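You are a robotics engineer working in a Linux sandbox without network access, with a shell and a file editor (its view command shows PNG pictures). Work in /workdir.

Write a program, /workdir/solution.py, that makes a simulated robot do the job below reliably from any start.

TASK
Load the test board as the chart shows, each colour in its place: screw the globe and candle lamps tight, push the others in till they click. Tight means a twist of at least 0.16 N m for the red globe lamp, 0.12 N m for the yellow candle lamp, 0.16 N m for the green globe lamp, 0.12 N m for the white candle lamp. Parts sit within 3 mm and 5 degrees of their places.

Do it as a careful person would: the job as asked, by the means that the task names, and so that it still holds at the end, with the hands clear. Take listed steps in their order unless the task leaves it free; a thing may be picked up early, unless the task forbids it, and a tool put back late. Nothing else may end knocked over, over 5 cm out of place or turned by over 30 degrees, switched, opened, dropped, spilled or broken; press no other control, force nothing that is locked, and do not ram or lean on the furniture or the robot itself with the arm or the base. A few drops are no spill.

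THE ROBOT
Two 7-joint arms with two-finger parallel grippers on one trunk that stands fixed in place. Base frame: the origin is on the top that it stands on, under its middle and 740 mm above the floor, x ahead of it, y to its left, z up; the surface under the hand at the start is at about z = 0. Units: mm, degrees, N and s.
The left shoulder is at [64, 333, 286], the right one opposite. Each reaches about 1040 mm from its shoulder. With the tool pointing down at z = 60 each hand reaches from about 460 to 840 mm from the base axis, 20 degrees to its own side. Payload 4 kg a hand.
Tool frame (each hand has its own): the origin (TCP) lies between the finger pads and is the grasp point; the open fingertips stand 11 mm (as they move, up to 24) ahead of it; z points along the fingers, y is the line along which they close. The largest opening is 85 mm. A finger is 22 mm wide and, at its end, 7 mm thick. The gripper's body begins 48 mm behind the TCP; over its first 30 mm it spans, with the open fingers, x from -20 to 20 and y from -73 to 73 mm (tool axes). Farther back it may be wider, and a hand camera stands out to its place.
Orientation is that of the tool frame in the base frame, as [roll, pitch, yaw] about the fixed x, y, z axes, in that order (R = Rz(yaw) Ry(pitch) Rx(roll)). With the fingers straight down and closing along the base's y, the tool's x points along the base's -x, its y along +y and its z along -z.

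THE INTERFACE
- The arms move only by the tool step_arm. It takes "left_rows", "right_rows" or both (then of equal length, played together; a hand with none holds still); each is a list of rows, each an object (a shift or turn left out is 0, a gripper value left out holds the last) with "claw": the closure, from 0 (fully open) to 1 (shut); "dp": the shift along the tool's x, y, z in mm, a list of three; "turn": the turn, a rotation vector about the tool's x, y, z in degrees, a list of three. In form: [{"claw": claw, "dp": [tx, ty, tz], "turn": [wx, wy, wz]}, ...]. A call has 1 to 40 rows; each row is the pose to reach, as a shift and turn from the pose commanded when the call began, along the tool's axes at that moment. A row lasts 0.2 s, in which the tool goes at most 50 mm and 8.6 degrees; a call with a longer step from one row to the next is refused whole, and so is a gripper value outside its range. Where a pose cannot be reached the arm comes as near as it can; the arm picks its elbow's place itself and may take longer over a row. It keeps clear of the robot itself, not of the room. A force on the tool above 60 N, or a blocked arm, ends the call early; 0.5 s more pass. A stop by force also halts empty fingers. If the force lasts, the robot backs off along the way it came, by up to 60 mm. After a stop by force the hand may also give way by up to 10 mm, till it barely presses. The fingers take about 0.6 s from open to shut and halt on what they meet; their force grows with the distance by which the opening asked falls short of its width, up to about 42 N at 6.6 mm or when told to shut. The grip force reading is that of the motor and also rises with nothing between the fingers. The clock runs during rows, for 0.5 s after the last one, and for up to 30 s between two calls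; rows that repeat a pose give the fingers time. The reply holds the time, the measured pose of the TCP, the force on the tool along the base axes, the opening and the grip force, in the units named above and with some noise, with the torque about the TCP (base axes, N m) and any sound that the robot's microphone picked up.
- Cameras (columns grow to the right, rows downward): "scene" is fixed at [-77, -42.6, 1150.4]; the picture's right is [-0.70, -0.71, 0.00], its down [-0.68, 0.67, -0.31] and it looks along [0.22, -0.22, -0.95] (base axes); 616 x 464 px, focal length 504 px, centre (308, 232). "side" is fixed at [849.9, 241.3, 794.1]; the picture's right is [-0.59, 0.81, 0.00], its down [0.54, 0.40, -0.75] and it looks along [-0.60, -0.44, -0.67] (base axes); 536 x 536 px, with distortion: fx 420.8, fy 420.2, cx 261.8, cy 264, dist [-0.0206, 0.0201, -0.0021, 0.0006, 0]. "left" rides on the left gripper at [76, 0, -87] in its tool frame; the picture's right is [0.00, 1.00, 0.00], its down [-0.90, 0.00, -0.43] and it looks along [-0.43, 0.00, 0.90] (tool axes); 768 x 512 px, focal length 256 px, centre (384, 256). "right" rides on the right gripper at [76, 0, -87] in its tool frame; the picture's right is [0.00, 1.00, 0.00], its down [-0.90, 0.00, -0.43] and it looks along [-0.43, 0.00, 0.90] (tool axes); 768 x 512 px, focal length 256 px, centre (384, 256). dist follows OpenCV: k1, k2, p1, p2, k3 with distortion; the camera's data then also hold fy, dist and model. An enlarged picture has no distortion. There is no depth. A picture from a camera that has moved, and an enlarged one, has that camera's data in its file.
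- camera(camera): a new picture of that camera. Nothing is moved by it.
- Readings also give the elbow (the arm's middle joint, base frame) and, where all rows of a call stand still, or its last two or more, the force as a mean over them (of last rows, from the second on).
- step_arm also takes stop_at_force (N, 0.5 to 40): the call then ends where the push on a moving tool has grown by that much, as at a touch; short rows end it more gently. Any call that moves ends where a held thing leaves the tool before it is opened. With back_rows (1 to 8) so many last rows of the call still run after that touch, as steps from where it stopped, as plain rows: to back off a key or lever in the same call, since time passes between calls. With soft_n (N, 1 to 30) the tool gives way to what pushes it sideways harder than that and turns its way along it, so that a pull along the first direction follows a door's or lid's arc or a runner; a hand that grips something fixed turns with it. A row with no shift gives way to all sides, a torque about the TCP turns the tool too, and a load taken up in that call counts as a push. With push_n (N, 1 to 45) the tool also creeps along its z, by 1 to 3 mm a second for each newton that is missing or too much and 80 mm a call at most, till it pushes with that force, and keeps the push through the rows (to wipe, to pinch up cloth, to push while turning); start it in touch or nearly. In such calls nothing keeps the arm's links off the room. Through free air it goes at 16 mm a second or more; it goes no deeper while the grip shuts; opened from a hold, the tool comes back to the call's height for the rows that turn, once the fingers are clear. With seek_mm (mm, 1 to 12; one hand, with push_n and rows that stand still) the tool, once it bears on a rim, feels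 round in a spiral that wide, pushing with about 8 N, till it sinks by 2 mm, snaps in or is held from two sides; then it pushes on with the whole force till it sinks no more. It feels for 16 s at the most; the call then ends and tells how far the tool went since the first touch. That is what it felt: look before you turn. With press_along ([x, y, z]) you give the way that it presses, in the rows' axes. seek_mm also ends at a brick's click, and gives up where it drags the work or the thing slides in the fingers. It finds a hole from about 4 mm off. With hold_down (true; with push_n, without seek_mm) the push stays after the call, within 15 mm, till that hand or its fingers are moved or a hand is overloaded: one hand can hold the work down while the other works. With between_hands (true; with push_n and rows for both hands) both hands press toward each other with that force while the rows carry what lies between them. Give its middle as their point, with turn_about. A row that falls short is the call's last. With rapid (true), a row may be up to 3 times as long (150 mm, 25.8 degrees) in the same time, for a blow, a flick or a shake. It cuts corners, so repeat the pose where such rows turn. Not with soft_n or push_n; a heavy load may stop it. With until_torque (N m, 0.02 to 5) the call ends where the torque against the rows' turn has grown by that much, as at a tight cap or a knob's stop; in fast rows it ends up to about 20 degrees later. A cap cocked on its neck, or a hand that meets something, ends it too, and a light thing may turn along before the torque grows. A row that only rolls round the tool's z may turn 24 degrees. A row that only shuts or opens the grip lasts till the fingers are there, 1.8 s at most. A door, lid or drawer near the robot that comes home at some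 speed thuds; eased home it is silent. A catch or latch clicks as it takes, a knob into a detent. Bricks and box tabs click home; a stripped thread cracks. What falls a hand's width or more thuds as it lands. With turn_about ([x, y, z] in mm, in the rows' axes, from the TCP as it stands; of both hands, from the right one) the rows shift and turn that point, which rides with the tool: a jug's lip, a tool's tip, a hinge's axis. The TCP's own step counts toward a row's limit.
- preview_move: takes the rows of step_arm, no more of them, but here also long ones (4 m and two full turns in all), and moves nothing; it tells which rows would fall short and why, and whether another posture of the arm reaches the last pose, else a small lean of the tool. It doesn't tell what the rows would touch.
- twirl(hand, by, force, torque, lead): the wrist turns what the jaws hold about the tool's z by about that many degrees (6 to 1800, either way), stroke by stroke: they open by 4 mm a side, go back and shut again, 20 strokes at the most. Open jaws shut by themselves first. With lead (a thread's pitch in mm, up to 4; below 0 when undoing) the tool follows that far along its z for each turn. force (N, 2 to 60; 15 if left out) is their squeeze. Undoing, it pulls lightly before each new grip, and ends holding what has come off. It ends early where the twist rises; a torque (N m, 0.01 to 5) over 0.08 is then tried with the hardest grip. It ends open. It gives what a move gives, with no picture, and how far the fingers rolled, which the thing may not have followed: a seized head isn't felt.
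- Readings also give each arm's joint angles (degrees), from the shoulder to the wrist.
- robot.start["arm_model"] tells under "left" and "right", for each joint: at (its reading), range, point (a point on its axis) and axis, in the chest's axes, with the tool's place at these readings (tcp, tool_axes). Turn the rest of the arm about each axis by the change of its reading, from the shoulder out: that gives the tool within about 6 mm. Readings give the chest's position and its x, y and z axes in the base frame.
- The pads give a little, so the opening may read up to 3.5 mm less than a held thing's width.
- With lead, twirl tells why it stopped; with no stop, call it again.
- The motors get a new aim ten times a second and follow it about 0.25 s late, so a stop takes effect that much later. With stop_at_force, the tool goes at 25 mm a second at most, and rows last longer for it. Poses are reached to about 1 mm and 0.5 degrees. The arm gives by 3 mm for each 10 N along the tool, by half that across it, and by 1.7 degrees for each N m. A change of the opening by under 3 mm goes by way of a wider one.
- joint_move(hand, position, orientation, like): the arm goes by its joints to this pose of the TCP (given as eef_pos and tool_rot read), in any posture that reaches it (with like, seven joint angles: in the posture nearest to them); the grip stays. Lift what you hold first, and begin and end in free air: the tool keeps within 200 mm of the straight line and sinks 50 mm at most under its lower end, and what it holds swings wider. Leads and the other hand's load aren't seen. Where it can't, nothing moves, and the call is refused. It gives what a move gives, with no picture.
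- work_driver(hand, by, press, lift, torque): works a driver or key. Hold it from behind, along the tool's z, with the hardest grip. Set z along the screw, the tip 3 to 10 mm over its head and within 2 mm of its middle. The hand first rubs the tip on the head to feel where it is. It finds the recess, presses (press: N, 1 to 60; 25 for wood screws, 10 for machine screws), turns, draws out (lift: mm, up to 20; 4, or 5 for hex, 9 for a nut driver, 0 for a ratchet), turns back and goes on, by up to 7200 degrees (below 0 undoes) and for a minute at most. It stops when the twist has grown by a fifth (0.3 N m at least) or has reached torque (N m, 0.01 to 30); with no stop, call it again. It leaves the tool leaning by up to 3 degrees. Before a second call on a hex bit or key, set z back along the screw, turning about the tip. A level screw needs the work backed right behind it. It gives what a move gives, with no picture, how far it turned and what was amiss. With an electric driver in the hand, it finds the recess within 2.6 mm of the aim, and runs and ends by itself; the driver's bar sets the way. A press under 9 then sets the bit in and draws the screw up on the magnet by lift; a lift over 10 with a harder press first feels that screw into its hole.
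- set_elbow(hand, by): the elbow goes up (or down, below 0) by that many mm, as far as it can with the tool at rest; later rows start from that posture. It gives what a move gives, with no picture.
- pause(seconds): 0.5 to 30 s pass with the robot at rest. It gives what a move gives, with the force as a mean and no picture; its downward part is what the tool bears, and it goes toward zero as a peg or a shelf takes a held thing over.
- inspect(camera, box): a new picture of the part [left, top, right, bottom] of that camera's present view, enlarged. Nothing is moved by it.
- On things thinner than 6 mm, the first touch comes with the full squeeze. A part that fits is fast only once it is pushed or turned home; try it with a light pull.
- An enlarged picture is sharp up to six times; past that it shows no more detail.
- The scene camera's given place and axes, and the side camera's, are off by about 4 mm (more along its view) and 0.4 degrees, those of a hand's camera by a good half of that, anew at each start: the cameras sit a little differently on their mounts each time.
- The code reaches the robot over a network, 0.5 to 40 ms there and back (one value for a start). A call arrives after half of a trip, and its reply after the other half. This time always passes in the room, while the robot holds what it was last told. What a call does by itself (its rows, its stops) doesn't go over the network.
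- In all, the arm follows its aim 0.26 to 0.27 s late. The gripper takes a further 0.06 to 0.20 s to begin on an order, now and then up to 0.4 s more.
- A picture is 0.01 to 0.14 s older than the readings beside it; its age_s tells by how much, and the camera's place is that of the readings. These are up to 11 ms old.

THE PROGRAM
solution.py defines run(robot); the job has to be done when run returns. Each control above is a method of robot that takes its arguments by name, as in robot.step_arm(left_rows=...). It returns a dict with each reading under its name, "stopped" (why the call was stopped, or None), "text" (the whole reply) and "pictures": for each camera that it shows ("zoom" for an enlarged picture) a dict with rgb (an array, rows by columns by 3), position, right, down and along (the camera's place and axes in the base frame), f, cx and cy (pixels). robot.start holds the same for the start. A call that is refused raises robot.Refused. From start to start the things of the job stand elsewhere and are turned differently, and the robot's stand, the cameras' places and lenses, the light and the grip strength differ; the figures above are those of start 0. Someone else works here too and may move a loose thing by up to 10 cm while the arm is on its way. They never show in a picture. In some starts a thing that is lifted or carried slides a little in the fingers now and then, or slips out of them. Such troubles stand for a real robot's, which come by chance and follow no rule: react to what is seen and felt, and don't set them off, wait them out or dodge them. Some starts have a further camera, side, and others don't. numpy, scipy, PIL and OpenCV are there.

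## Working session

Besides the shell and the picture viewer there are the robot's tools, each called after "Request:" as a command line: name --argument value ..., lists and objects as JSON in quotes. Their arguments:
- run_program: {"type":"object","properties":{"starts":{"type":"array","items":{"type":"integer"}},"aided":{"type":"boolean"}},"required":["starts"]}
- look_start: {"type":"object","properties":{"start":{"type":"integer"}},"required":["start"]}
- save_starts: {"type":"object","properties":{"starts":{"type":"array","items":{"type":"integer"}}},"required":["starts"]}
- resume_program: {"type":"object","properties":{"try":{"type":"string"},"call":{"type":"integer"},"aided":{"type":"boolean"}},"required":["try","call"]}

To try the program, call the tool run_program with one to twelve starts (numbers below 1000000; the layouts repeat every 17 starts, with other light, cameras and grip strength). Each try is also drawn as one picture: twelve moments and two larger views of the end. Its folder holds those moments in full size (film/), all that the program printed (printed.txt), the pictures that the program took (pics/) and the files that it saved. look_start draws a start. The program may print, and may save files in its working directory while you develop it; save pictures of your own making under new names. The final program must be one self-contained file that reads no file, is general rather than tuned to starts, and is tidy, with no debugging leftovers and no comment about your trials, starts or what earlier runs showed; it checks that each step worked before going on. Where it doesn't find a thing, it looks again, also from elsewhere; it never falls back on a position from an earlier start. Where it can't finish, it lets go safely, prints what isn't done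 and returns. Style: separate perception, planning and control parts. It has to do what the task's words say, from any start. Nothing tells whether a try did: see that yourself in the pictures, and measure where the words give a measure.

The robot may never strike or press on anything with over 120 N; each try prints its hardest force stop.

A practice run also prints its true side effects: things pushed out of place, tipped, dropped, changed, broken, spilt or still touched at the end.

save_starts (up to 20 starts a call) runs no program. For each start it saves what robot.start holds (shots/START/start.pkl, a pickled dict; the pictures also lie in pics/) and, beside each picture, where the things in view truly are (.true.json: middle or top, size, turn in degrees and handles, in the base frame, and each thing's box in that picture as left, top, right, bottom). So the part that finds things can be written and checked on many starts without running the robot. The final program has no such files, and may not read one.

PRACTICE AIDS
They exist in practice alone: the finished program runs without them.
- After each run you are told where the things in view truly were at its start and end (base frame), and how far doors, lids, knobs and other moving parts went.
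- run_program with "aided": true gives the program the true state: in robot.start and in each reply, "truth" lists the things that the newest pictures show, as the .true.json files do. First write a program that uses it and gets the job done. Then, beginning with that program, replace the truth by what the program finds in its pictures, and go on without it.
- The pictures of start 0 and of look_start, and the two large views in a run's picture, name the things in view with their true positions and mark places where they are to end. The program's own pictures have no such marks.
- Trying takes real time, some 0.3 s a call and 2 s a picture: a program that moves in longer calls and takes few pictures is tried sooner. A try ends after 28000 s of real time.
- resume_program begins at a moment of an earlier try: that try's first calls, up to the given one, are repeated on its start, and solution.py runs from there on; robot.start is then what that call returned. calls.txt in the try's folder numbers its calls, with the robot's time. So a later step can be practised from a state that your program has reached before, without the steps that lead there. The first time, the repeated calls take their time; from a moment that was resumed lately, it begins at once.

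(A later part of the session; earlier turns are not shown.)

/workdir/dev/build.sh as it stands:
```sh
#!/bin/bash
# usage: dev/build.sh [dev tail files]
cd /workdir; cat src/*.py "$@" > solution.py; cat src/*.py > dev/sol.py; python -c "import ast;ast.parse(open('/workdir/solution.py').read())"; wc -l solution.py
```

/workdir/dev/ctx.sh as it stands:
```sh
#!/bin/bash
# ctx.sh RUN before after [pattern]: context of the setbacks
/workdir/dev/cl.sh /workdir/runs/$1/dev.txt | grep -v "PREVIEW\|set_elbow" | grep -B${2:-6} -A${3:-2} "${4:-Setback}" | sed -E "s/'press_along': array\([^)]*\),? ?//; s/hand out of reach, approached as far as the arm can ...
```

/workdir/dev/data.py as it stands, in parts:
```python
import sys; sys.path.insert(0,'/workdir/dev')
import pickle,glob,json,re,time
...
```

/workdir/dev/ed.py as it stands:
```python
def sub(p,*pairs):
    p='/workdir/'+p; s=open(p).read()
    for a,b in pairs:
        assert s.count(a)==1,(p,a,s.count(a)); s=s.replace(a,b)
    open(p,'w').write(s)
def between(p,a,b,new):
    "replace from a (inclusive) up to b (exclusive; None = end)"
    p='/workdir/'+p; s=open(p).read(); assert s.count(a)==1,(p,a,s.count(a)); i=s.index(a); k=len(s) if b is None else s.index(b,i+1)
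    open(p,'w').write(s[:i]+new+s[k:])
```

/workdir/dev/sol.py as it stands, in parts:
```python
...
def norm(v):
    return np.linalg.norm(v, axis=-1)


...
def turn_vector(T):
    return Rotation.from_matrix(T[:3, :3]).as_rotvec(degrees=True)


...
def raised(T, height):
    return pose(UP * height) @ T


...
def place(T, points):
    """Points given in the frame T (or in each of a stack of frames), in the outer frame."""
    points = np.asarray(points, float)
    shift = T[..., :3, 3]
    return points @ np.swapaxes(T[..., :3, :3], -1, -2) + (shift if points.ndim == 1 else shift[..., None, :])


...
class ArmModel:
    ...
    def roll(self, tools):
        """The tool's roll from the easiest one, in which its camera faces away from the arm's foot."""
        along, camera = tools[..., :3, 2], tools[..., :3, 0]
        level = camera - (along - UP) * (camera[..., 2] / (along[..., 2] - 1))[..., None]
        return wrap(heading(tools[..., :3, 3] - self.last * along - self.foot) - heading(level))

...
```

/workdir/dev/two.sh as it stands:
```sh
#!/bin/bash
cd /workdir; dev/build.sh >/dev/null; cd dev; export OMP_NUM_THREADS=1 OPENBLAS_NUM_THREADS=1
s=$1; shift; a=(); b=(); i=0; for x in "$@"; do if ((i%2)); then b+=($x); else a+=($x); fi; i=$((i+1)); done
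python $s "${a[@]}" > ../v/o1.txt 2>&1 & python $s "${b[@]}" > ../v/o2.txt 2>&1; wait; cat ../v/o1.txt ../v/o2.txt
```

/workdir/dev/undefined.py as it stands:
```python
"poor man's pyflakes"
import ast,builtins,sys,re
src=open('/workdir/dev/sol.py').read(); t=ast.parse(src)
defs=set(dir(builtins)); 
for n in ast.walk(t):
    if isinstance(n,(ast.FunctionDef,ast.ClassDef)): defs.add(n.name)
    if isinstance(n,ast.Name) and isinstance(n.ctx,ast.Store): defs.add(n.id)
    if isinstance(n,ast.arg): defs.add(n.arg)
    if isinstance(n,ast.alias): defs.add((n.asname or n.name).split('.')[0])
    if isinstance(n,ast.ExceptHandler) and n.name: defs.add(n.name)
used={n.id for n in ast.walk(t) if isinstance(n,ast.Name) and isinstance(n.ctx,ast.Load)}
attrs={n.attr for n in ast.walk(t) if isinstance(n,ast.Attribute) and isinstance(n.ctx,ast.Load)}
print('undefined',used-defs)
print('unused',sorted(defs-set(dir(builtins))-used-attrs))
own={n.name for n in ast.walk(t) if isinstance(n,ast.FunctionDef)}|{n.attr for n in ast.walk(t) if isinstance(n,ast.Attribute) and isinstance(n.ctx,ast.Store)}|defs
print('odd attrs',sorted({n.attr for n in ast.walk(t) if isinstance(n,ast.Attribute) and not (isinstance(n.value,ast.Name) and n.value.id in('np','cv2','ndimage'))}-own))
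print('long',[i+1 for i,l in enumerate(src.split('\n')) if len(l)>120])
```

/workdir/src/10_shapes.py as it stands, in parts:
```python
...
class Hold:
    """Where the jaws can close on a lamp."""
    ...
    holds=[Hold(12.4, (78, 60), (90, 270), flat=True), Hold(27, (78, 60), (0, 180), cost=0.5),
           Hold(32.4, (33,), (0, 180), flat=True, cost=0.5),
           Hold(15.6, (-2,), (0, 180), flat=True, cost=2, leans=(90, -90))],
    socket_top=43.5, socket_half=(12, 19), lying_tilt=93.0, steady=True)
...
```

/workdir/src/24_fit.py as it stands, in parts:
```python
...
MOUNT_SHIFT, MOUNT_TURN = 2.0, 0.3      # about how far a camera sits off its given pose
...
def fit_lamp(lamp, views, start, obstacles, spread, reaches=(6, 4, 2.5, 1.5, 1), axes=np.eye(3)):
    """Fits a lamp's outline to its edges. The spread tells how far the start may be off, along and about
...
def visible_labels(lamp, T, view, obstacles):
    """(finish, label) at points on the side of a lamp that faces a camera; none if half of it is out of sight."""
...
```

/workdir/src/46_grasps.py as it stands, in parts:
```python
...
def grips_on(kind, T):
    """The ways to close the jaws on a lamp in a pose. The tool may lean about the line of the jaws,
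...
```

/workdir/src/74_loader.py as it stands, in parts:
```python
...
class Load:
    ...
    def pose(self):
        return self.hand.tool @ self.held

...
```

View /workdir/v/a.png

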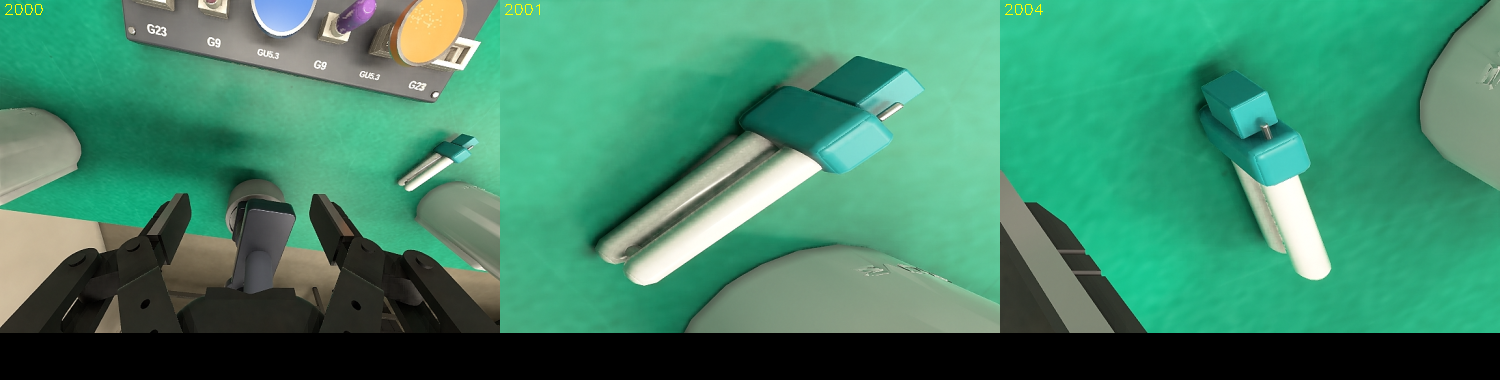

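```bash
cd /workdir; cat > /tmp/e.py <<'E'
import sys; sys.path.insert(0,'/workdir/dev')
from ed import *
sub('src/10_shapes.py',('''           Hold(32.4, (33,), (0, 180), flat=True, cost=0.5),
''','''           Hold(32.4, (33,), (0, 180), flat=True, cost=0.5), Hold(17.6, (31,), (90, 270), flat=True, cost=1),
'''))
E
python /tmp/e.py; dev/build.sh; cd dev;  export OMP_NUM_THREADS=1; python g6.py 024_start118 teal 2004; ./two.sh g1.py 0 1 2 3 4 5 6 7 8 9 10 11 12 13 14 15 16 2>&1 | cut -c1-330
```

```text
2585 solution.py
2004 [ 175. -264.   18.] [-91.  42.  -5.] [   3.   -4. -100.] gap 53.6 ('right', 138, 17.6, array([-16.,   0.,  21.]), False, np.float64(3.6745615519008994)) reacha1=14526 grip_p0=181 grip_p1=17 target1=983 approa0=27 target0=304 approa1=1 whole_1=1 5s
chart [582. -83.   0.] 7.873725553014931
0 by-250 red:r0c0.3 gre:r0c0.3 yel:r0c0.2 whi:r0c0.2 blu:r12c0.5 tea:r24c0.8 pin:r12c0.4 bla:r0c0.0 ora:l12c1.6 pur:l12c0.7 1s
2 by-50 whi:r45c3.6 red:r0c0.2 yel:r0c0.3 gre:l0c0.3 ora:r12c0.4 blu:r12c0.4 pur:r0c0.1 bla:r0c0.1 pin:l0c0.0 tea:l36c2.0 1s
4 by-150 whi*:r110c4.0->[ 479. -660.]T96 whi*:r36c3.9 red:r0c0.3 gre:r0c0.2 yel:l0c0.3 tea:r12c0.9 blu:r12c0.4 pin:r0c0.1 bla:r0c0.2 ora:l12c0.7 pur:l0c0.2 2s
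6 by-250 red:r0c0.2 gre:r0c0.3 yel:r12c1.6 whi:r0c0.2 blu:r12c0.5 tea:r24c1.0 pin:r12c0.4 bla:l54c6.3 ora:l12c1.0 pur:l0c0.1 5s
8 by250 red:l0c0.3 gre:l0c0.3 yel:l0c0.3 whi:l0c0.2 pur:l12c0.5 bla:l24c0.8 ora:l12c0.4 tea:l0c0.2 blu:r12c0.5 pin:r12c0.5 1s
10 by50 red:r0c0.3 gre:r24c2.2 yel:l0c0.3 whi:l0c0.3 bla:l12c0.5 ora:r24c1.8 pin:r0c0.1 pur:l0c0.5 blu:l12c0.7 tea:r0c0.0 1s
12 by150 red*:r12c3.6 whi:l0c0.3 gre:l0c0.2 yel:l0c0.3 ora:l12c0.5 pur:l0c0.1 tea:l0c0.0 blu:r12c0.5 pin:r0c0.2 bla:l12c0.9 6s
14 by150 gre:r24c2.6 whi:l0c0.2 red:l12c1.6 yel:l0c0.3 bla*:l90c3.7->[472. 640.]T93 bla*:l45c4.7->[450. 650.]T0 blu:l24c1.1 bla:l12c1.3 ora:l12c0.4 pur:l0c0.0 pin:r0c0.0 tea:r0c0.2 16s
16 by0 whi:r24c2.2 red:r0c0.3 yel:r0c0.2 gre:l0c0.3 blu*:r90c3.0->[ 202. -448.]T64 blu*:r24c2.4 pur:r36c2.2 ora:l12c0.4 pin:l0c0.2 tea:l0c0.1 bla:r24c1.5 2s
1 by-150 pin*:r90c3.3->[ 188. -599.]T90 whi:r36c2.9 red:r0c0.3 gre:r0c0.3 yel:l0c0.3 pin*:r45c4.7 blu:r12c0.3 bla:l0c0.1 ora:l12c0.4 pur:l0c0.0 tea:l0c0.5 3s
3 by200 gre*:r45c5.5 yel:l12c1.8 red:l0c0.2 whi:l12c1.6 pin:l24c1.0 ora:l36c1.5 pur:r24c1.5 bla:r12c1.0 blu:r12c0.3 tea:r0c0.2 2s
5 by200 bla*:l90c6.9->[407. 716.]T93 red:l0c0.3 gre:l0c0.3 whi:l0c0.3 yel:r0c0.5 bla*:l45c5.5->[ 250. -300.]T0 ora:l12c0.6 bla:l12c1.7 pur:l12c0.5 tea:r0c0.1 blu:r12c0.5 pin:r0c0.2 8s
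7 by50 red:l0c0.3 yel:l0c0.3 gre:r0c0.2 whi:r0c0.3 bla:r0c0.3 tea:r0c0.0 blu:l24c1.1 ora:l12c0.4 pin:l0c0.1 pur:l0c0.2 1s
9 by-150 red*:l24c2.7 gre:r0c0.2 whi:r0c0.3 yel:l0c0.3 blu:l12c1.4 tea:r12c1.1 pin:r0c0.0 pur:r12c0.9 ora:l12c0.4 bla:l0c0.1 2s
11 by100 red:l0c0.3 gre:l0c0.3 yel:l0c0.4 whi:r0c0.3 tea*:l63c6.0->[ 200. -400.]T0 bla:l24c0.8 tea:r24c0.8 pin:r0c0.0 blu:l12c0.4 ora:l12c0.5 pur:l0c0.1 2s
13 by-50 yel:l24c2.4 red:l0c0.3 gre:r24c2.5 whi:r0c0.3 tea:r12c0.4 blu:r12c0.5 ora:l12c0.5 pin:l12c0.5 pur:l0c0.2 bla:l0c0.2 1s
15 by50 gre*:l36c4.8 red:r12c1.8 whi:r0c0.3 yel:l0c0.3 pur:l24c0.8 bla:l12c0.5 blu:r12c0.5 ora:r12c0.4 pin:l0c0.2 tea:l0c0.1 1s
```

```bash
cd /workdir; python dev/undefined.py; awk 'length>120{print FILENAME":"FNR": "$0}' src/*.py
```

```text
undefined set()
unused ['_', '__init__', '__str__', 'run']
odd attrs ['Counter', 'Refused', 'append', 'argmax', 'as_euler', 'as_matrix', 'as_rotvec', 'astype', 'cached_property', 'choice', 'clip', 'default_rng', 'dirichlet', 'equations', 'from_euler', 'from_matrix', 'from_rotvec', 'get', 'heapify', 'heappop', 'heappush', 'inspect', 'islice', 'items', 'join', 'lru_cache', 'mean', 'ndim', 'normal', 'permutations', 'pop', 'prod', 'product', 'ravel', 'reshape', 'shape', 'simplices', 'solve', 'suppress', 'takewhile', 'tee', 'tobytes', 'tolist', 'uniform', 'update']
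long [645, 661, 781, 922, 1028, 1125, 1213, 1639, 1679, 1738, 1998, 2398]
src/22_search.py:10:         self.tables = np.vstack([np.tile(table * share / len(points), (len(points), 1)) for points, table, share in groups])
src/22_search.py:26:     """Random search for the best pose near a start. The spread is (x, y, z, turns about them). Returns (score, pose)."""
src/22_search.py:146:             "metal": dict(white=0.5, grey=0.5, black=0.5, mat=-0.6), "mirror": dict(white=0.5, grey=0.5, black=0.4, mat=0)}
src/24_fit.py:104:     values = np.r_[np.zeros(3), np.ravel([np.r_[c.correction[:3, 3] / MOUNT_SHIFT, turn_vector(c.correction) / MOUNT_TURN]
src/24_fit.py:210:     votes = [lead[label] for view in views for finish, label in visible_labels(lamp, T, view, obstacles) if finish == "own"]
src/26_lamps.py:94:         unlikely += 0.1 * sum(norm(place(T, ends) - place(wrong, ends)).max() < 20 for wrong in self.lamp.ruled_out[-2:])
src/28_measure.py:76:         spread, reaches = ((0.7, 0.3, 1, 0.5, 1, 0.7), (2, 1)) if doubt else ((0.5, 0.3, 0.5, 0.5, 0.7, 0.7), (1.5, 1, 1))
src/46_grasps.py:84:         self.grips = [replace(grip, cost=grip.cost + random.uniform(0, 0.4 * variety)) for grip in grips_on(kind, start)]
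src/46_grasps.py:124:             costs = base + 2.5 * (strains[0] ** 2 + strains[1] ** 2) + np.abs(model.roll(placing) - model.roll(taking)) / 400
src/48_sockets.py:18:     rests = [raised(T, -place(T, lamp.kind.corners - lamp.kind.heart)[:, 2].min()) @ pose(-lamp.kind.heart) for T in turns]
src/60_control.py:145:         """Turns what is held by up to an angle, in small steps once it gets snug; returns whether a torque was reached."""
src/74_loader.py:130:         """Lowers the held lamp toward a pose in its socket until it touches; returns how far above that pose it stops."""
```

```bash
cd /workdir; cat src/22_search.py | sed -n '1,30p;138,152p'; sed -n '100,108p;204,213p' src/24_fit.py
```

```text
# ======================================================================================
# Perception: finding things
# ======================================================================================

class Pattern:
    """Points on and around a thing, each with a table of how well the labels suit it."""

    def __init__(self, groups):
        self.points = np.vstack([points for points, _, _ in groups])
        self.tables = np.vstack([np.tile(table * share / len(points), (len(points), 1)) for points, table, share in groups])
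        self.tables /= sum(share for _, _, share in groups)

    def score(self, views, poses, images=None):
        """How well the views agree with the thing in each pose: about 1 if well, 0 or less if not."""
        scores, rows = [], np.arange(len(self.points))
        for some in np.array_split(np.asarray(poses), len(poses) * len(rows) // 200000 + 1):
            points, total, count = place(some, self.points), 0.0, 0.3
            for view, image in zip(views, images or [None] * len(views)):
                labels = view.lookup(view.project(points), image)
                total, count = total + self.tables[rows, labels], count + (labels > 0)
            scores.append((total / count).sum(-1))
        return np.concatenate(scores)


def climb(score, start, spread, pivot=(0, 0, 0), rounds=6):
    """Random search for the best pose near a start. The spread is (x, y, z, turns about them). Returns (score, pose)."""
    random, best = np.random.default_rng(0), start
    for scale in 0.7 ** np.arange(rounds):
        steps = random.normal(size=(120, 6)) * spread * scale
        steps = np.vstack([steps, -steps])
                           for lamp, i in zip(lamps, order)]).score(facing, sheet)[0] for order in orders]
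        if np.ptp(scores) > 0.2:
            for lamp, number in zip(lamps, orders[np.argmax(scores)]):
                lamp.socket = number
    return all(lamp.socket is not None for lamp in world.lamps)


NEUTRALS = {"white": dict(white=1, grey=0.6, black=-0.2), "black": dict(white=-0.3, grey=0.5, black=1),
            "metal": dict(white=0.5, grey=0.5, black=0.5, mat=-0.6), "mirror": dict(white=0.5, grey=0.5, black=0.4, mat=0)}


@functools.lru_cache(maxsize=None)
def suits(finish, colour):
    """How well each label suits a piece of a lamp. Glossy lamps blend their colour with that of the mat."""
    if finish == "own" and colour in HUES:
        for optics, v in zip(cameras, values[3:].reshape(-1, 6)):
            optics.correction = pose(v[:3] * MOUNT_SHIFT) @ turn(v[3:] * MOUNT_TURN)
        return start @ flat_pose(*values[:3])

    values = np.r_[np.zeros(3), np.ravel([np.r_[c.correction[:3, 3] / MOUNT_SHIFT, turn_vector(c.correction) / MOUNT_TURN]
                                          for c in cameras])]
    boards = [climb(lambda some: tops.score([view], some), start, (4, 4, 0, 0, 0, 0.3), rounds=5)[1] for view in views]
    for reach in (3.0, 2.0, 1.2, 1.0):
        edges = [e for view, board in zip(views, boards) if (e := socket_edges(view, board, obstacles, reach))]
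    return list(zip(finishes[seen], view.lookup(view.project(points[seen])))) if seen.sum() > 0.5 * facing.sum() else []


def colour_lead(lamp, T, views, obstacles):
    """How much better views suit a lamp's own colour than its twin's: from about -1.5 to 1.5."""
    lead = suits("own", lamp.colour) - suits("own", TWIN[lamp.colour])
    votes = [lead[label] for view in views for finish, label in visible_labels(lamp, T, view, obstacles) if finish == "own"]
    return sum(votes) / (len(votes) + 5)
```

```bash
cd /workdir; cat > /tmp/e.py <<'E'
import sys; sys.path.insert(0,'/workdir/dev')
from ed import *
sub('src/22_search.py',
('''        self.tables = np.vstack([np.tile(table * share / len(points), (len(points), 1)) for points, table, share in groups])
''','''        self.tables = np.vstack([np.tile(table * share / len(points), (len(points), 1))
                                 for points, table, share in groups])
'''),
('"""Random search for the best pose near a start. The spread is (x, y, z, turns about them). Returns (score, pose)."""',
 '"""Random search for the best pose near a start, with a spread in x, y, z and in the turns about them.\n    Returns (score, pose)."""'),
('''"metal": dict(white=0.5, grey=0.5, black=0.5, mat=-0.6), "mirror"''','''"metal": dict(white=0.5, grey=0.5, black=0.5, mat=-0.6),
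            "mirror"'''))
sub('src/24_fit.py',
('''    values = np.r_[np.zeros(3), np.ravel([np.r_[c.correction[:3, 3] / MOUNT_SHIFT, turn_vector(c.correction) / MOUNT_TURN]
                                          for c in cameras])]
''','''    mounts = [np.r_[c.correction[:3, 3] / MOUNT_SHIFT, turn_vector(c.correction) / MOUNT_TURN] for c in cameras]
    values = np.r_[np.zeros(3), np.ravel(mounts)]
'''),
('''    votes = [lead[label] for view in views for finish, label in visible_labels(lamp, T, view, obstacles) if finish == "own"]
''','''    votes = [lead[label] for view in views
             for finish, label in visible_labels(lamp, T, view, obstacles) if finish == "own"]
'''))
sub('src/26_lamps.py',('''        unlikely += 0.1 * sum(norm(place(T, ends) - place(wrong, ends)).max() < 20 for wrong in self.lamp.ruled_out[-2:])
''','''        unlikely += 0.1 * sum(norm(place(T, ends) - place(S, ends)).max() < 20 for S in self.lamp.ruled_out[-2:])
'''))
sub('src/28_measure.py',('''        spread, reaches = ((0.7, 0.3, 1, 0.5, 1, 0.7), (2, 1)) if doubt else ((0.5, 0.3, 0.5, 0.5, 0.7, 0.7), (1.5, 1, 1))
        quality, S = fit_lamp(lamp, [view], start, obstacles, spread, reaches, axes)
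''','''        spread = (0.7, 0.3, 1, 0.5, 1, 0.7) if doubt else (0.5, 0.3, 0.5, 0.5, 0.7, 0.7)
        quality, S = fit_lamp(lamp, [view], start, obstacles, spread, (2, 1) if doubt else (1.5, 1, 1), axes)
'''))
sub('src/46_grasps.py',('''        self.grips = [replace(grip, cost=grip.cost + random.uniform(0, 0.4 * variety)) for grip in grips_on(kind, start)]
''','''        self.grips = [replace(grip, cost=grip.cost + random.uniform(0, 0.4 * variety))
                      for grip in grips_on(kind, start)]
'''),
('''            costs = base + 2.5 * (strains[0] ** 2 + strains[1] ** 2) + np.abs(model.roll(placing) - model.roll(taking)) / 400
''','''            costs = base + 2.5 * (strains[0] ** 2 + strains[1] ** 2)
            costs += np.abs(model.roll(placing) - model.roll(taking)) / 400
'''))
sub('src/48_sockets.py',('''    rests = [raised(T, -place(T, lamp.kind.corners - lamp.kind.heart)[:, 2].min()) @ pose(-lamp.kind.heart) for T in turns]
''','''    centred = [T @ pose(-lamp.kind.heart) for T in turns]
    rests = [raised(T, -place(T, lamp.kind.corners)[:, 2].min()) for T in centred]
'''))
sub('src/60_control.py',('"""Turns what is held by up to an angle, in small steps once it gets snug; returns whether a torque was reached."""',
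'"""Turns what is held by up to an angle, in small steps once it is snug; returns whether it got to a torque."""'))
sub('src/74_loader.py',('"""Lowers the held lamp toward a pose in its socket until it touches; returns how far above that pose it stops."""',
'"""Lowers the held lamp toward a pose in its socket until it touches; returns how far above that it stops."""'))
E
python /tmp/e.py; dev/build.sh; python dev/undefined.py | grep -v "^odd"; cd dev; OMP_NUM_THREADS=1 python g1.py 5 16 | cut -c1-200; cd ..; cp -r src bak/src_1450; dev/build.sh dev/tail_log.py
```

```text
2592 solution.py
undefined set()
unused ['_', '__init__', '__str__', 'run']
long []
5 by200 bla*:l90c6.9->[407. 716.]T93 red:l0c0.3 gre:l0c0.3 whi:l0c0.3 yel:r0c0.5 bla*:l45c5.5->[ 250. -300.]T0 ora:l12c0.6 bla:l12c1.7 pur:l12c0.5 tea:r0c0.1 blu:r12c0.5 pin:r0c0.2 9s
16 by0 whi:r24c2.2 red:r0c0.3 yel:r0c0.2 gre:l0c0.3 blu*:r90c3.0->[ 202. -448.]T64 blu*:r24c2.4 pur:r36c2.2 ora:l12c0.4 pin:l0c0.2 tea:l0c0.1 bla:r24c1.5 2s
2667 solution.py
```

Request:
run_program --starts '[205,206,207,208,209,210,213,215,216,218,219,220]'

```text
start 205: the program ran to its end; ended at 921 s after 685 calls; force stops 0; side effects: none; picture: runs/026_start205/film.png
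truly, at the start (base frame, mm): blue spot lamp middle [359.0, -641.0, 24.0], turned 173.0 degrees; orange spot lamp middle [378.0, -65.0, 24.0], turned -115.0 degrees; pink capsule lamp middle [294.0, -343.0, 27.0], turned -108.0 degrees; purple capsule lamp middle [120.0, 17.0, 29.0], turned 95.0 degrees; red globe lamp middle [415.0, -315.0, 44.0], turned 7.0 degrees; yellow candle lamp middle [532.0, 244.0, 47.0], turned 15.0 degrees; green globe lamp middle [85.0, 169.0, 44.0], turned -37.0 degrees; white candle lamp middle [140.0, -419.0, 47.0], turned 80.0 degrees; black tube lamp middle [420.0, 58.0, 51.0], turned -20.0 degrees; teal tube lamp middle [407.0, -203.0, 51.0], turned 47.0 degrees; loading chart middle [573.0, -138.0, 133.0], turned -94.0 degrees; lamp carrier middle [329.0, -455.0, 13.0], turned -89.0 degrees; parts crate middle [620.0, -610.0, 45.0], turned -92.0 degrees; lamp carrier middle [310.0, 165.0, 13.0], turned -90.0 degrees
truly, at the end (base frame, mm): blue spot lamp middle [249.0, -120.0, 52.0], turned -91.0 degrees; orange spot lamp middle [249.0, -240.0, 52.0], turned -90.0 degrees; pink capsule lamp middle [249.0, -60.0, 57.0], turned 92.0 degrees; purple capsule lamp middle [249.0, -180.0, 57.0], turned 90.0 degrees; red globe lamp middle [325.0, -24.0, 72.0], turned 54.0 degrees; yellow candle lamp middle [325.0, -108.0, 75.0], turned -29.0 degrees; green globe lamp middle [325.0, -192.0, 72.0], turned -96.0 degrees; white candle lamp middle [325.0, -276.0, 75.0], turned -166.0 degrees; black tube lamp middle [249.0, 0.0, 79.0], turned -90.0 degrees; teal tube lamp middle [249.0, -300.0, 79.0], turned 91.0 degrees
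All lamps are in their sockets.

start 206: the program ran to its end; ended at 883 s after 609 calls; force stops 0; side effects: none; picture: runs/026_start206/film.png
truly, at the start (base frame, mm): blue spot lamp middle [479.0, -321.0, 24.0], turned 173.0 degrees; orange spot lamp middle [382.0, 23.0, 24.0], turned -93.0 degrees; pink capsule lamp middle [144.0, -188.0, 29.0], turned 77.0 degrees; purple capsule lamp middle [419.0, -68.0, 29.0], turned 49.0 degrees; red globe lamp middle [319.0, -446.0, 50.0], turned 96.0 degrees; yellow candle lamp middle [201.0, 166.0, 47.0], turned -168.0 degrees; green globe lamp middle [547.0, 221.0, 44.0], turned -16.0 degrees; black tube lamp middle [83.0, 99.0, 51.0], turned -27.0 degrees; teal tube lamp middle [130.0, -274.0, 51.0], turned -73.0 degrees; loading chart middle [559.0, -64.0, 133.0], turned -90.0 degrees; parts crate middle [620.0, -510.0, 45.0], turned -92.0 degrees; lamp carrier middle [314.0, -365.0, 13.0], turned -90.0 degrees; lamp carrier middle [310.0, 265.0, 13.0], turned -90.0 degrees
truly, at the end (base frame, mm): blue spot lamp middle [249.0, -20.0, 52.0], turned -90.0 degrees; orange spot lamp middle [249.0, -140.0, 52.0], turned -90.0 degrees; pink capsule lamp middle [249.0, 40.0, 57.0], turned 90.0 degrees; purple capsule lamp middle [249.0, -80.0, 57.0], turned 89.0 degrees; red globe lamp middle [325.0, 76.0, 72.0], turned 179.0 degrees; yellow candle lamp middle [325.0, -8.0, 75.0], turned 179.0 degrees; green globe lamp middle [325.0, -92.0, 72.0], turned -62.0 degrees; white candle lamp middle [325.0, -176.0, 75.0], turned -176.0 degrees; black tube lamp middle [249.0, 100.0, 79.0], turned -91.0 degrees; teal tube lamp middle [249.0, -200.0, 79.0], turned -92.0 degrees
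All lamps are in their sockets.

start 207: the program ran to its end; ended at 781 s after 558 calls; force stops 0; side effects: none; picture: runs/026_start207/film.png
truly, at the start (base frame, mm): blue spot lamp middle [379.0, -273.0, 24.0], turned 33.0 degrees; orange spot lamp middle [117.0, 431.0, 24.0], turned -100.0 degrees; pink capsule lamp middle [47.0, -165.0, 29.0], turned -159.0 degrees; purple capsule lamp middle [195.0, 421.0, 29.0], turned -162.0 degrees; red globe lamp middle [157.0, -92.0, 44.0], turned -92.0 degrees; yellow candle lamp middle [171.0, 518.0, 47.0], turned -105.0 degrees; green globe lamp middle [271.0, 442.0, 22.0], turned 148.0 degrees; white candle lamp middle [142.0, -239.0, 47.0], turned -97.0 degrees; black tube lamp middle [426.0, 208.0, 51.0], turned 14.0 degrees; teal tube lamp middle [429.0, -115.0, 51.0], turned 117.0 degrees; lamp carrier middle [338.0, 541.0, 13.0], turned -101.0 degrees; loading chart middle [575.0, 120.0, 133.0], turned -94.0 degrees; lamp carrier middle [310.0, -115.0, 13.0], turned -90.0 degrees; parts crate middle [620.0, -260.0, 45.0], turned -92.0 degrees
truly, at the end (base frame, mm): blue spot lamp middle [249.0, 230.0, 52.0], turned 90.0 degrees; orange spot lamp middle [249.0, 110.0, 52.0], turned 89.0 degrees; pink capsule lamp middle [249.0, 290.0, 57.0], turned -88.0 degrees; purple capsule lamp middle [249.0, 170.0, 57.0], turned -86.0 degrees; red globe lamp middle [325.0, 326.0, 72.0], turned -9.0 degrees; yellow candle lamp middle [325.0, 242.0, 75.0], turned -109.0 degrees; green globe lamp middle [325.0, 158.0, 72.0], turned -117.0 degrees; white candle lamp middle [325.0, 74.0, 75.0], turned -51.0 degrees; black tube lamp middle [249.0, 350.0, 79.0], turned 90.0 degrees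; teal tube lamp middle [249.0, 50.0, 79.0], turned 90.0 degrees
Setback: the green globe lamp did not go into its socket.
All lamps are in their sockets.

start 208: the program ran to its end; ended at 724 s after 513 calls; force stops 0; side effects: none; picture: runs/026_start208/film.png
truly, at the start (base frame, mm): blue spot lamp middle [198.0, -558.0, 24.0], turned 8.0 degrees; orange spot lamp middle [251.0, 63.0, 24.0], turned 73.0 degrees; pink capsule lamp middle [228.0, -624.0, 29.0], turned 109.0 degrees; purple capsule lamp middle [439.0, 118.0, 29.0], turned -120.0 degrees; red globe lamp middle [402.0, -296.0, 44.0], turned 64.0 degrees; yellow candle lamp middle [358.0, 309.0, 47.0], turned 54.0 degrees; green globe lamp middle [80.0, 107.0, 44.0], turned -18.0 degrees; white candle lamp middle [191.0, -461.0, 18.0], turned -152.0 degrees; black tube lamp middle [417.0, -55.0, 51.0], turned -15.0 degrees; teal tube lamp middle [412.0, -405.0, 51.0], turned -161.0 degrees; loading chart middle [580.0, -208.0, 133.0], turned -99.0 degrees; lamp carrier middle [310.0, -465.0, 13.0], turned -90.0 degrees; lamp carrier middle [310.0, 165.0, 13.0], turned -90.0 degrees
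truly, at the end (base frame, mm): blue spot lamp middle [249.0, -120.0, 52.0], turned 90.0 degrees; orange spot lamp middle [249.0, -240.0, 52.0], turned -91.0 degrees; pink capsule lamp middle [249.0, -60.0, 57.0], turned -89.0 degrees; purple capsule lamp middle [249.0, -180.0, 57.0], turned -89.0 degrees; red globe lamp middle [325.0, -24.0, 72.0], turned 108.0 degrees; yellow candle lamp middle [325.0, -108.0, 75.0], turned 2.0 degrees; green globe lamp middle [325.0, -192.0, 72.0], turned -82.0 degrees; white candle lamp middle [325.0, -276.0, 75.0], turned -79.0 degrees; black tube lamp middle [249.0, 0.0, 79.0], turned 90.0 degrees; teal tube lamp middle [249.0, -300.0, 79.0], turned -90.0 degrees
Setback: no clear way was found.
All lamps are in their sockets.

start 209: the program ran to its end; ended at 768 s after 539 calls; force stops 0; side effects: none; picture: runs/026_start209/film.png
truly, at the start (base frame, mm): blue spot lamp middle [464.0, -218.0, 24.0], turned 136.0 degrees; orange spot lamp middle [234.0, 437.0, 30.0], turned 0.0 degrees; pink capsule lamp middle [212.0, -97.0, 35.0], turned 29.0 degrees; purple capsule lamp middle [386.0, 217.0, 29.0], turned -169.0 degrees; red globe lamp middle [381.0, -108.0, 44.0], turned -29.0 degrees; yellow candle lamp middle [189.0, 285.0, 47.0], turned -131.0 degrees; green globe lamp middle [423.0, 555.0, 44.0], turned -45.0 degrees; white candle lamp middle [188.0, 74.0, 47.0], turned 35.0 degrees; black tube lamp middle [428.0, 284.0, 8.0], turned -160.0 degrees; teal tube lamp middle [457.0, -131.0, 51.0], turned 81.0 degrees; loading chart middle [573.0, 199.0, 133.0], turned -73.0 degrees; lamp carrier middle [189.0, -129.0, 13.0], turned -73.0 degrees; lamp carrier middle [271.0, 522.0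, 13.0], turned -71.0 degrees; parts crate middle [620.0, -260.0, 45.0], turned -92.0 degrees
truly, at the end (base frame, mm): blue spot lamp middle [249.0, 230.0, 52.0], turned -90.0 degrees; orange spot lamp middle [249.0, 110.0, 52.0], turned -90.0 degrees; pink capsule lamp middle [249.0, 290.0, 57.0], turned 90.0 degrees; purple capsule lamp middle [249.0, 170.0, 57.0], turned 90.0 degrees; red globe lamp middle [325.0, 326.0, 72.0], turned 26.0 degrees; yellow candle lamp middle [325.0, 242.0, 75.0], turned -6.0 degrees; green globe lamp middle [325.0, 158.0, 72.0], turned -111.0 degrees; white candle lamp middle [325.0, 74.0, 75.0], turned 52.0 degrees; black tube lamp middle [249.0, 350.0, 79.0], turned 90.0 degrees; teal tube lamp middle [249.0, 50.0, 79.0], turned 90.0 degrees
Setback: the black tube lamp is no longer where it was.
All lamps are in their sockets.

start 210: the program ran to its end; ended at 759 s after 545 calls; force stops 0; side effects: none; picture: runs/026_start210/film.png
truly, at the start (base frame, mm): blue spot lamp middle [190.0, -592.0, 24.0], turned -109.0 degrees; orange spot lamp middle [498.0, 79.0, 24.0], turned -74.0 degrees; pink capsule lamp middle [480.0, -622.0, 29.0], turned 27.0 degrees; purple capsule lamp middle [179.0, -69.0, 29.0], turned 110.0 degrees; red globe lamp middle [388.0, -204.0, 44.0], turned 37.0 degrees; yellow candle lamp middle [399.0, 229.0, 47.0], turned 11.0 degrees; green globe lamp middle [138.0, 93.0, 44.0], turned -164.0 degrees; white candle lamp middle [297.0, -735.0, 47.0], turned -171.0 degrees; black tube lamp middle [84.0, 24.0, 51.0], turned 130.0 degrees; teal tube lamp middle [412.0, -274.0, 51.0], turned 12.0 degrees; parts crate middle [620.0, -710.0, 45.0], turned -92.0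 degrees; lamp carrier middle [310.0, -565.0, 13.0], turned -90.0 degrees; loading chart middle [573.0, -244.0, 133.0], turned -86.0 degrees; lamp carrier middle [310.0, 65.0, 13.0], turned -90.0 degrees
truly, at the end (base frame, mm): blue spot lamp middle [249.0, -220.0, 52.0], turned -90.0 degrees; orange spot lamp middle [249.0, -340.0, 52.0], turned -90.0 degrees; pink capsule lamp middle [249.0, -160.0, 57.0], turned 90.0 degrees; purple capsule lamp middle [249.0, -280.0, 57.0], turned 89.0 degrees; red globe lamp middle [325.0, -124.0, 72.0], turned 65.0 degrees; yellow candle lamp middle [325.0, -208.0, 75.0], turned 38.0 degrees; green globe lamp middle [325.0, -292.0, 72.0], turned 128.0 degrees; white candle lamp middle [325.0, -376.0, 75.0], turned -111.0 degrees; black tube lamp middle [249.0, -100.0, 79.0], turned -90.0 degrees; teal tube lamp middle [249.0, -400.0, 79.0], turned -90.0 degrees
All lamps are in their sockets.

start 213: the program ran to its end; ended at 791 s after 567 calls; force stops 0; side effects: none; picture: runs/026_start213/film.png
truly, at the start (base frame, mm): blue spot lamp middle [216.0, -360.0, 24.0], turned 84.0 degrees; orange spot lamp middle [212.0, 65.0, 24.0], turned -67.0 degrees; pink capsule lamp middle [556.0, -326.0, 29.0], turned 42.0 degrees; purple capsule lamp middle [209.0, 315.0, 29.0], turned -5.0 degrees; red globe lamp middle [337.0, -347.0, 36.0], turned -155.0 degrees; yellow candle lamp middle [506.0, 222.0, 47.0], turned -9.0 degrees; green globe lamp middle [403.0, 90.0, 44.0], turned -109.0 degrees; white candle lamp middle [238.0, -618.0, 47.0], turned 104.0 degrees; black tube lamp middle [421.0, 289.0, 51.0], turned 86.0 degrees; teal tube lamp middle [131.0, -510.0, 51.0], turned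 -143.0 degrees; loading chart middle [552.0, -45.0, 133.0], turned -90.0 degrees; parts crate middle [620.0, -610.0, 45.0], turned -92.0 degrees; lamp carrier middle [310.0, -465.0, 13.0], turned -90.0 degrees; lamp carrier middle [310.0, 165.0, 13.0], turned -90.0 degrees
truly, at the end (base frame, mm): blue spot lamp middle [249.0, -120.0, 52.0], turned -91.0 degrees; orange spot lamp middle [249.0, -240.0, 52.0], turned -89.0 degrees; pink capsule lamp middle [249.0, -60.0, 57.0], turned 90.0 degrees; purple capsule lamp middle [249.0, -180.0, 57.0], turned 90.0 degrees; red globe lamp middle [325.0, -24.0, 72.0], turned 22.0 degrees; yellow candle lamp middle [325.0, -108.0, 75.0], turned -46.0 degrees; green globe lamp middle [325.0, -192.0, 72.0], turned -139.0 degrees; white candle lamp middle [325.0, -276.0, 75.0], turned 177.0 degrees; black tube lamp middle [249.0, 0.0, 79.0], turned 90.0 degrees; teal tube lamp middle [249.0, -300.0, 79.0], turned -90.0 degrees
All lamps are in their sockets.

start 215: the program ran to its end; ended at 773 s after 538 calls; force stops 0; side effects: none; picture: runs/026_start215/film.png
truly, at the start (base frame, mm): blue spot lamp middle [126.0, -187.0, 24.0], turned -1.0 degrees; orange spot lamp middle [309.0, 413.0, 30.0], turned 88.0 degrees; pink capsule lamp middle [407.0, 123.0, 29.0], turned -119.0 degrees; purple capsule lamp middle [420.0, 282.0, 29.0], turned -11.0 degrees; red globe lamp middle [404.0, -153.0, 44.0], turned 16.0 degrees; yellow candle lamp middle [374.0, 287.0, 47.0], turned 169.0 degrees; green globe lamp middle [344.0, 537.0, 44.0], turned -145.0 degrees; white candle lamp middle [180.0, 3.0, 47.0], turned 162.0 degrees; black tube lamp middle [423.0, 481.0, 51.0], turned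 -4.0 degrees; teal tube lamp middle [217.0, -155.0, 8.0], turned -178.0 degrees; loading chart middle [581.0, 77.0, 133.0], turned -100.0 degrees; lamp carrier middle [310.0, 415.0, 13.0], turned -90.0 degrees; lamp carrier middle [310.0, -215.0, 13.0], turned -90.0 degrees
truly, at the end (base frame, mm): blue spot lamp middle [249.0, 130.0, 52.0], turned 90.0 degrees; orange spot lamp middle [249.0, 10.0, 52.0], turned -89.0 degrees; pink capsule lamp middle [249.0, 190.0, 57.0], turned -89.0 degrees; purple capsule lamp middle [249.0, 70.0, 57.0], turned -90.0 degrees; red globe lamp middle [325.0, 226.0, 72.0], turned 50.0 degrees; yellow candle lamp middle [325.0, 142.0, 75.0], turned -154.0 degrees; green globe lamp middle [325.0, 58.0, 72.0], turned 140.0 degrees; white candle lamp middle [325.0, -26.0, 75.0], turned -171.0 degrees; black tube lamp middle [249.0, 250.0, 79.0], turned -90.0 degrees; teal tube lamp middle [249.0, -50.0, 79.0], turned -90.0 degrees
All lamps are in their sockets.

start 216: the program ran to its end; ended at 782 s after 553 calls; force stops 0; side effects: none; picture: runs/026_start216/film.png
truly, at the start (base frame, mm): blue spot lamp middle [393.0, 31.0, 24.0], turned 173.0 degrees; orange spot lamp middle [242.0, 557.0, 30.0], turned -40.0 degrees; pink capsule lamp middle [461.0, -88.0, 29.0], turned -12.0 degrees; purple capsule lamp middle [401.0, 434.0, 29.0], turned -55.0 degrees; red globe lamp middle [140.0, 175.0, 20.0], turned 102.0 degrees; yellow candle lamp middle [399.0, 350.0, 47.0], turned 16.0 degrees; green globe lamp middle [428.0, 505.0, 44.0], turned -148.0 degrees; white candle lamp middle [88.0, 42.0, 47.0], turned 82.0 degrees; black tube lamp middle [381.0, 280.0, 51.0], turned 61.0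 degrees; teal tube lamp middle [154.0, 17.0, 51.0], turned 79.0 degrees; lamp carrier middle [268.0, 472.0, 13.0], turned -88.0 degrees; loading chart middle [556.0, 192.0, 133.0], turned -84.0 degrees; lamp carrier middle [310.0, -165.0, 13.0], turned -90.0 degrees
truly, at the end (base frame, mm): blue spot lamp middle [249.0, 180.0, 52.0], turned -90.0 degrees; orange spot lamp middle [249.0, 60.0, 52.0], turned -90.0 degrees; pink capsule lamp middle [249.0, 240.0, 57.0], turned 89.0 degrees; purple capsule lamp middle [249.0, 120.0, 57.0], turned -91.0 degrees; red globe lamp middle [325.0, 276.0, 72.0], turned 90.0 degrees; yellow candle lamp middle [325.0, 192.0, 75.0], turned -11.0 degrees; green globe lamp middle [325.0, 108.0, 72.0], turned 156.0 degrees; white candle lamp middle [325.0, 24.0, 75.0], turned 99.0 degrees; black tube lamp middle [249.0, 300.0, 79.0], turned 89.0 degrees; teal tube lamp middle [249.0, 0.0, 79.0], turned 90.0 degrees
All lamps are in their sockets.

start 218: the program ran to its end; ended at 856 s after 585 calls; force stops 0; side effects: none; picture: runs/026_start218/film.png
truly, at the start (base frame, mm): blue spot lamp middle [278.0, -345.0, 24.0], turned -119.0 degrees; orange spot lamp middle [504.0, 399.0, 24.0], turned -164.0 degrees; pink capsule lamp middle [441.0, -45.0, 29.0], turned 44.0 degrees; purple capsule lamp middle [431.0, 346.0, 29.0], turned -39.0 degrees; red globe lamp middle [155.0, -257.0, 44.0], turned -45.0 degrees; yellow candle lamp middle [451.0, 596.0, 47.0], turned -91.0 degrees; green globe lamp middle [170.0, 383.0, 44.0], turned 134.0 degrees; white candle lamp middle [426.0, 76.0, 47.0], turned 133.0 degrees; black tube lamp middle [341.0, 624.0, 8.0], turned -175.0 degrees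; teal tube lamp middle [279.0, -194.0, 57.0], turned -13.0 degrees; lamp carrier middle [310.0, 465.0, 13.0], turned -90.0 degrees; loading chart middle [584.0, 89.0, 133.0], turned -86.0 degrees; lamp carrier middle [280.0, -151.0, 13.0], turned -90.0 degrees; parts crate middle [620.0, -310.0, 45.0], turned -92.0 degrees
truly, at the end (base frame, mm): blue spot lamp middle [249.0, 180.0, 52.0], turned 90.0 degrees; orange spot lamp middle [249.0, 60.0, 52.0], turned 90.0 degrees; pink capsule lamp middle [249.0, 240.0, 57.0], turned 90.0 degrees; purple capsule lamp middle [249.0, 120.0, 57.0], turned -90.0 degrees; red globe lamp middle [325.0, 276.0, 72.0], turned 27.0 degrees; yellow candle lamp middle [325.0, 192.0, 75.0], turned -152.0 degrees; green globe lamp middle [325.0, 108.0, 72.0], turned -7.0 degrees; white candle lamp middle [325.0, 24.0, 75.0], turned 149.0 degrees; black tube lamp middle [249.0, 300.0, 79.0], turned 90.0 degrees; teal tube lamp middle [249.0, 0.0, 79.0], turned 90.0 degrees
All lamps are in their sockets.

start 219: the program ran to its end; ended at 720 s after 509 calls; force stops 0; side effects: none; picture: runs/026_start219/film.png
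truly, at the start (base frame, mm): blue spot lamp middle [320.0, -178.0, 30.0], turned 134.0 degrees; orange spot lamp middle [148.0, 256.0, 24.0], turned 104.0 degrees; pink capsule lamp middle [136.0, -103.0, 29.0], turned -43.0 degrees; purple capsule lamp middle [204.0, 468.0, 29.0], turned 139.0 degrees; red globe lamp middle [254.0, -425.0, 44.0], turned -159.0 degrees; yellow candle lamp middle [438.0, 384.0, 47.0], turned -167.0 degrees; green globe lamp middle [422.0, 297.0, 20.0], turned -98.0 degrees; white candle lamp middle [424.0, -335.0, 47.0], turned 79.0 degrees; black tube lamp middle [313.0, 351.0, 57.0], turned 32.0 degrees; teal tube lamp middle [112.0, -165.0, 51.0], turned 126.0 degrees; loading chart middle [536.0, -34.0, 133.0], turned -80.0 degrees; lamp carrier middle [310.0, -265.0, 13.0], turned -90.0 degrees; lamp carrier middle [310.0, 365.0, 13.0], turned -90.0 degrees; parts crate middle [620.0, -410.0, 45.0], turned -92.0 degrees
truly, at the end (base frame, mm): blue spot lamp middle [249.0, 80.0, 52.0], turned 90.0 degrees; orange spot lamp middle [249.0, -40.0, 52.0], turned 93.0 degrees; pink capsule lamp middle [249.0, 140.0, 57.0], turned -90.0 degrees; purple capsule lamp middle [249.0, 20.0, 57.0], turned 91.0 degrees; red globe lamp middle [325.0, 176.0, 72.0], turned 14.0 degrees; yellow candle lamp middle [325.0, 92.0, 75.0], turned 143.0 degrees; green globe lamp middle [325.0, 8.0, 72.0], turned -93.0 degrees; white candle lamp middle [325.0, -76.0, 75.0], turned 126.0 degrees; black tube lamp middle [249.0, 200.0, 79.0], turned -90.0 degrees; teal tube lamp middle [249.0, -100.0, 79.0], turned 90.0 degrees
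All lamps are in their sockets.

start 220: the program ran to its end; ended at 869 s after 598 calls; force stops 0; side effects: none; picture: runs/026_start220/film.png
truly, at the start (base frame, mm): blue spot lamp middle [288.0, -355.0, 17.0], turned -40.0 degrees; orange spot lamp middle [386.0, 175.0, 24.0], turned 104.0 degrees; pink capsule lamp middle [152.0, -76.0, 29.0], turned 166.0 degrees; purple capsule lamp middle [145.0, 370.0, 29.0], turned 110.0 degrees; red globe lamp middle [320.0, -213.0, 44.0], turned -55.0 degrees; yellow candle lamp middle [115.0, 126.0, 47.0], turned 157.0 degrees; green globe lamp middle [450.0, 287.0, 44.0], turned 79.0 degrees; white candle lamp middle [228.0, -396.0, 47.0], turned 15.0 degrees; black tube lamp middle [141.0, 271.0, 51.0], turned -59.0 degrees; teal tube lamp middle [234.0, -279.0, 51.0], turned 53.0 degrees; loading chart middle [585.0, -82.0, 133.0], turned -82.0 degrees; lamp carrier middle [310.0, 315.0, 13.0], turned -90.0 degrees; lamp carrier middle [362.0, -328.0, 13.0], turned -94.0 degrees; parts crate middle [620.0, -460.0, 45.0], turned -92.0 degrees
truly, at the end (base frame, mm): blue spot lamp middle [249.0, 30.0, 52.0], turned 88.0 degrees; orange spot lamp middle [249.0, -90.0, 52.0], turned 89.0 degrees; pink capsule lamp middle [249.0, 90.0, 57.0], turned -90.0 degrees; purple capsule lamp middle [249.0, -30.0, 57.0], turned -91.0 degrees; red globe lamp middle [325.0, 126.0, 72.0], turned -27.0 degrees; yellow candle lamp middle [325.0, 42.0, 75.0], turned 136.0 degrees; green globe lamp middle [325.0, -42.0, 72.0], turned 44.0 degrees; white candle lamp middle [325.0, -126.0, 75.0], turned 21.0 degrees; black tube lamp middle [249.0, 150.0, 79.0], turned 90.0 degrees; teal tube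 lamp middle [249.0, -150.0, 79.0], turned 90.0 degrees
All lamps are in their sockets.
```

```bash
cd /workdir; wc -l solution.py; diff -rq src bak/src_1450; ls runs | grep 026 | tr '\n' ' '; echo; dev/ctx.sh 026_start207 22 3 Setback 200; echo ======; dev/ctx.sh 026_start208 8 3 Setback 200; echo ======; dev/ctx.sh 026_start209 8 8 Setback 200
```

```text
2667 solution.py
026_start205 026_start206 026_start207 026_start208 026_start209 026_start210 026_start213 026_start215 026_start216 026_start218 026_start219 026_start220 
[65 100s] l 9 {} p [360.6, 585.9, 158.9] w 85.3 F [-1.0, 0.1, 0.4] Tz -0.01 
[68 102s] l 5 {} p [179.1, 658.5, 160.2] w 85.3 F [0.0, -0.3, 0.4] Tz 0.0 
[69 102s] find green 0.76 tip [289.7 480.3 17.3] tilt 83.4 yaw -61.6
[69 102s] measure_lamp green 3 q 0.51 tip [289.7 480.3 17.3] tilt 83.4 yaw -61.6
[69 102s] plan_transfer right socket lean 54 w 48.5 open 70.5 at [-10.6 4.8 68.2] cost 6.0
[72 107s] plan_transfer right socket lean 54 w 48.5 open 70.5 at [-10.6 4.8 68.2] cost 6.0
[72 107s] >> pick:green
[74 115s] r 30 {} p [584.5, -61.3, 339.2] w 71.4 F [-0.4, 0.1, 0.3] Tz -0.01 
[76 120s] measure_lamp green 4 q 0.49 tip [289.7 480.5 17.3] tilt 83.4 yaw -61.6
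[78 124s] r 13 {saf: (4.0)} p [265.5, 420.0, 39.3] w 71.4 F [0.2, 0.0, -0.7] Tz -0.01 
[79 124s] measure_lamp green 5 q 0.50 tip [289.7 480.5 17.3] tilt 83.4 yaw -61.8
[82 127s] r 1 {} p [262.9, 420.1, 35.7] w 48.5 F [0.6, -0.3, 0.7] Tz -0.03 
[83 129s] r 6 {saf: np.int64(12)} p [268.7, 417.6, 55.5] w 48.5 F [-0.4, 0.7, -0.2] Tz -0.02 
[84 129s] measure_held green q 0.49 d [-0. 0. 1.] [-0. -0.5 -0. ] tip [295.4 478.5 36. ] tilt 82.9 yaw -63.6
[84 129s] >> carry
[87 136s] >> start_thread
[88 136s] measure_held green q 0.25 d [-3.2 -0.3 -1.3] [ 0.1 -0.2 -0.2] tip [325.5 155.9 80.6] tilt 0.3 yaw 45.3
[93 142s] r 10 {saf: (4.0)} p [313.3, 155.5, 112.0] w 48.5 F [1.0, -0.4, 0.5] Tz 0.03 row 7: FORCE 
[93 142s] enter 8.1 off [-0.5 1.9]
[95 142s] measure_held green q 0.24 d [-0.3 -0.2 0. ] [ 0.1 -0.1 -0.2] tip [325.4 160.2 68.8] tilt 0.1 yaw 45.0
[98 146s] r 10 {saf: (4.0)} p [312.5, 155.3, 111.6] w 48.5 F [-0.5, -0.3, 1.3] Tz 0.03 row 7: FORCE 
[98 146s] enter 8.0 off [-0.8 2.4]
[99 147s] PRINT Setback: the green globe lamp did not go into its socket.
[99 147s] >> recover
[100 148s] >> set_down
[100 148s] >> carry
======
[116 161s] >> start_thread
[117 161s] measure_held white q 0.48 d [-0.2 0. 0.5] [ 0. 0.6 -0. ] tip [ 324.6 -275.3 75.2] tilt 0.5 yaw 60.5
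[120 165s] r 10 {saf: (4.0)} p [323.7, -293.4, 94.7] w 33.5 F [0.3, 0.4, 0.2] Tz 0.03 row 9: FORCE 
[120 165s] enter 0.7 off [-0.2 -0.6]
[121 166s] r 2 {'until_torque': (0.15)} p [320.2, -292.9, 94.6] w 33.5 F [1.3, -0.3, 0.4] Tz -0.06 
[122 167s] r 1 {} p [320.2, -292.9, 94.5] w 46.8 F [0.6, 0.2, -1.2] Tz -0.03 
[122 167s] >> screw_home:white
[122 167s] >> reach_round:white
[124 170s] PRINT Setback: no clear way was found.
[124 170s] >> recover
[127 183s] swing_to right [ 184.8 -546.6 460.2]
[127 183s] >> screw_home:white
======
[328 528s] l 15 {} p [359.5, 383.4, 157.9] w 84.5 F [-0.2, 0.3, -0.4] Tz -0.02 
[331 530s] l 2 {} p [347.9, 433.6, 159.6] w 84.5 F [-0.2, -0.4, -1.2] Tz 0.0 
[332 530s] find black 0.88 tip [418.2 722.2 10.8] tilt 92.9 yaw 19.9
[332 530s] measure_lamp black 3 q 0.60 tip [418.2 722.2 10.8] tilt 92.9 yaw 19.9
[333 530s] plan_transfer left [425. 699.9 0. ] lean 54 w 32.4 open 54.4 at [ 0. 19.9 38.8] cost 5.1
[333 530s] >> pick:black
[335 543s] l 20 {} p [430.7, 684.7, 59.0] w 55.0 F [0.1, 0.1, 0.5] Tz 0.03 
[336 543s] presence black -0.57 tip [418.2 722.2 10.8] tilt 92.9 yaw 19.9
[336 543s] PRINT Setback: the black tube lamp is no longer where it was.
[336 543s] >> recover
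[337 545s] >> find_again:black
[340 550s] l 7 {} p [401.1, 735.0, 339.8] w 84.9 F [0.5, -0.2, -0.3] Tz 0.01 
[343 552s] l 6 {} p [213.1, 593.9, 341.1] w 84.9 F [-0.3, -0.2, 1.0] Tz 0.03 
[346 554s] l 4 {} p [60.0, 589.9, 340.8] w 84.9 F [0.9, -0.4, 0.5] Tz -0.02 
[347 554s] find black 0.99 tip [376. 791.3 8.3] tilt 91.8 yaw 22.7
[347 554s] >> examine:black
[349 556s] l 5 {} p [121.7, 674.8, 160.2] w 84.9 F [0.3, 0.1, -0.6] Tz -0.03 
```

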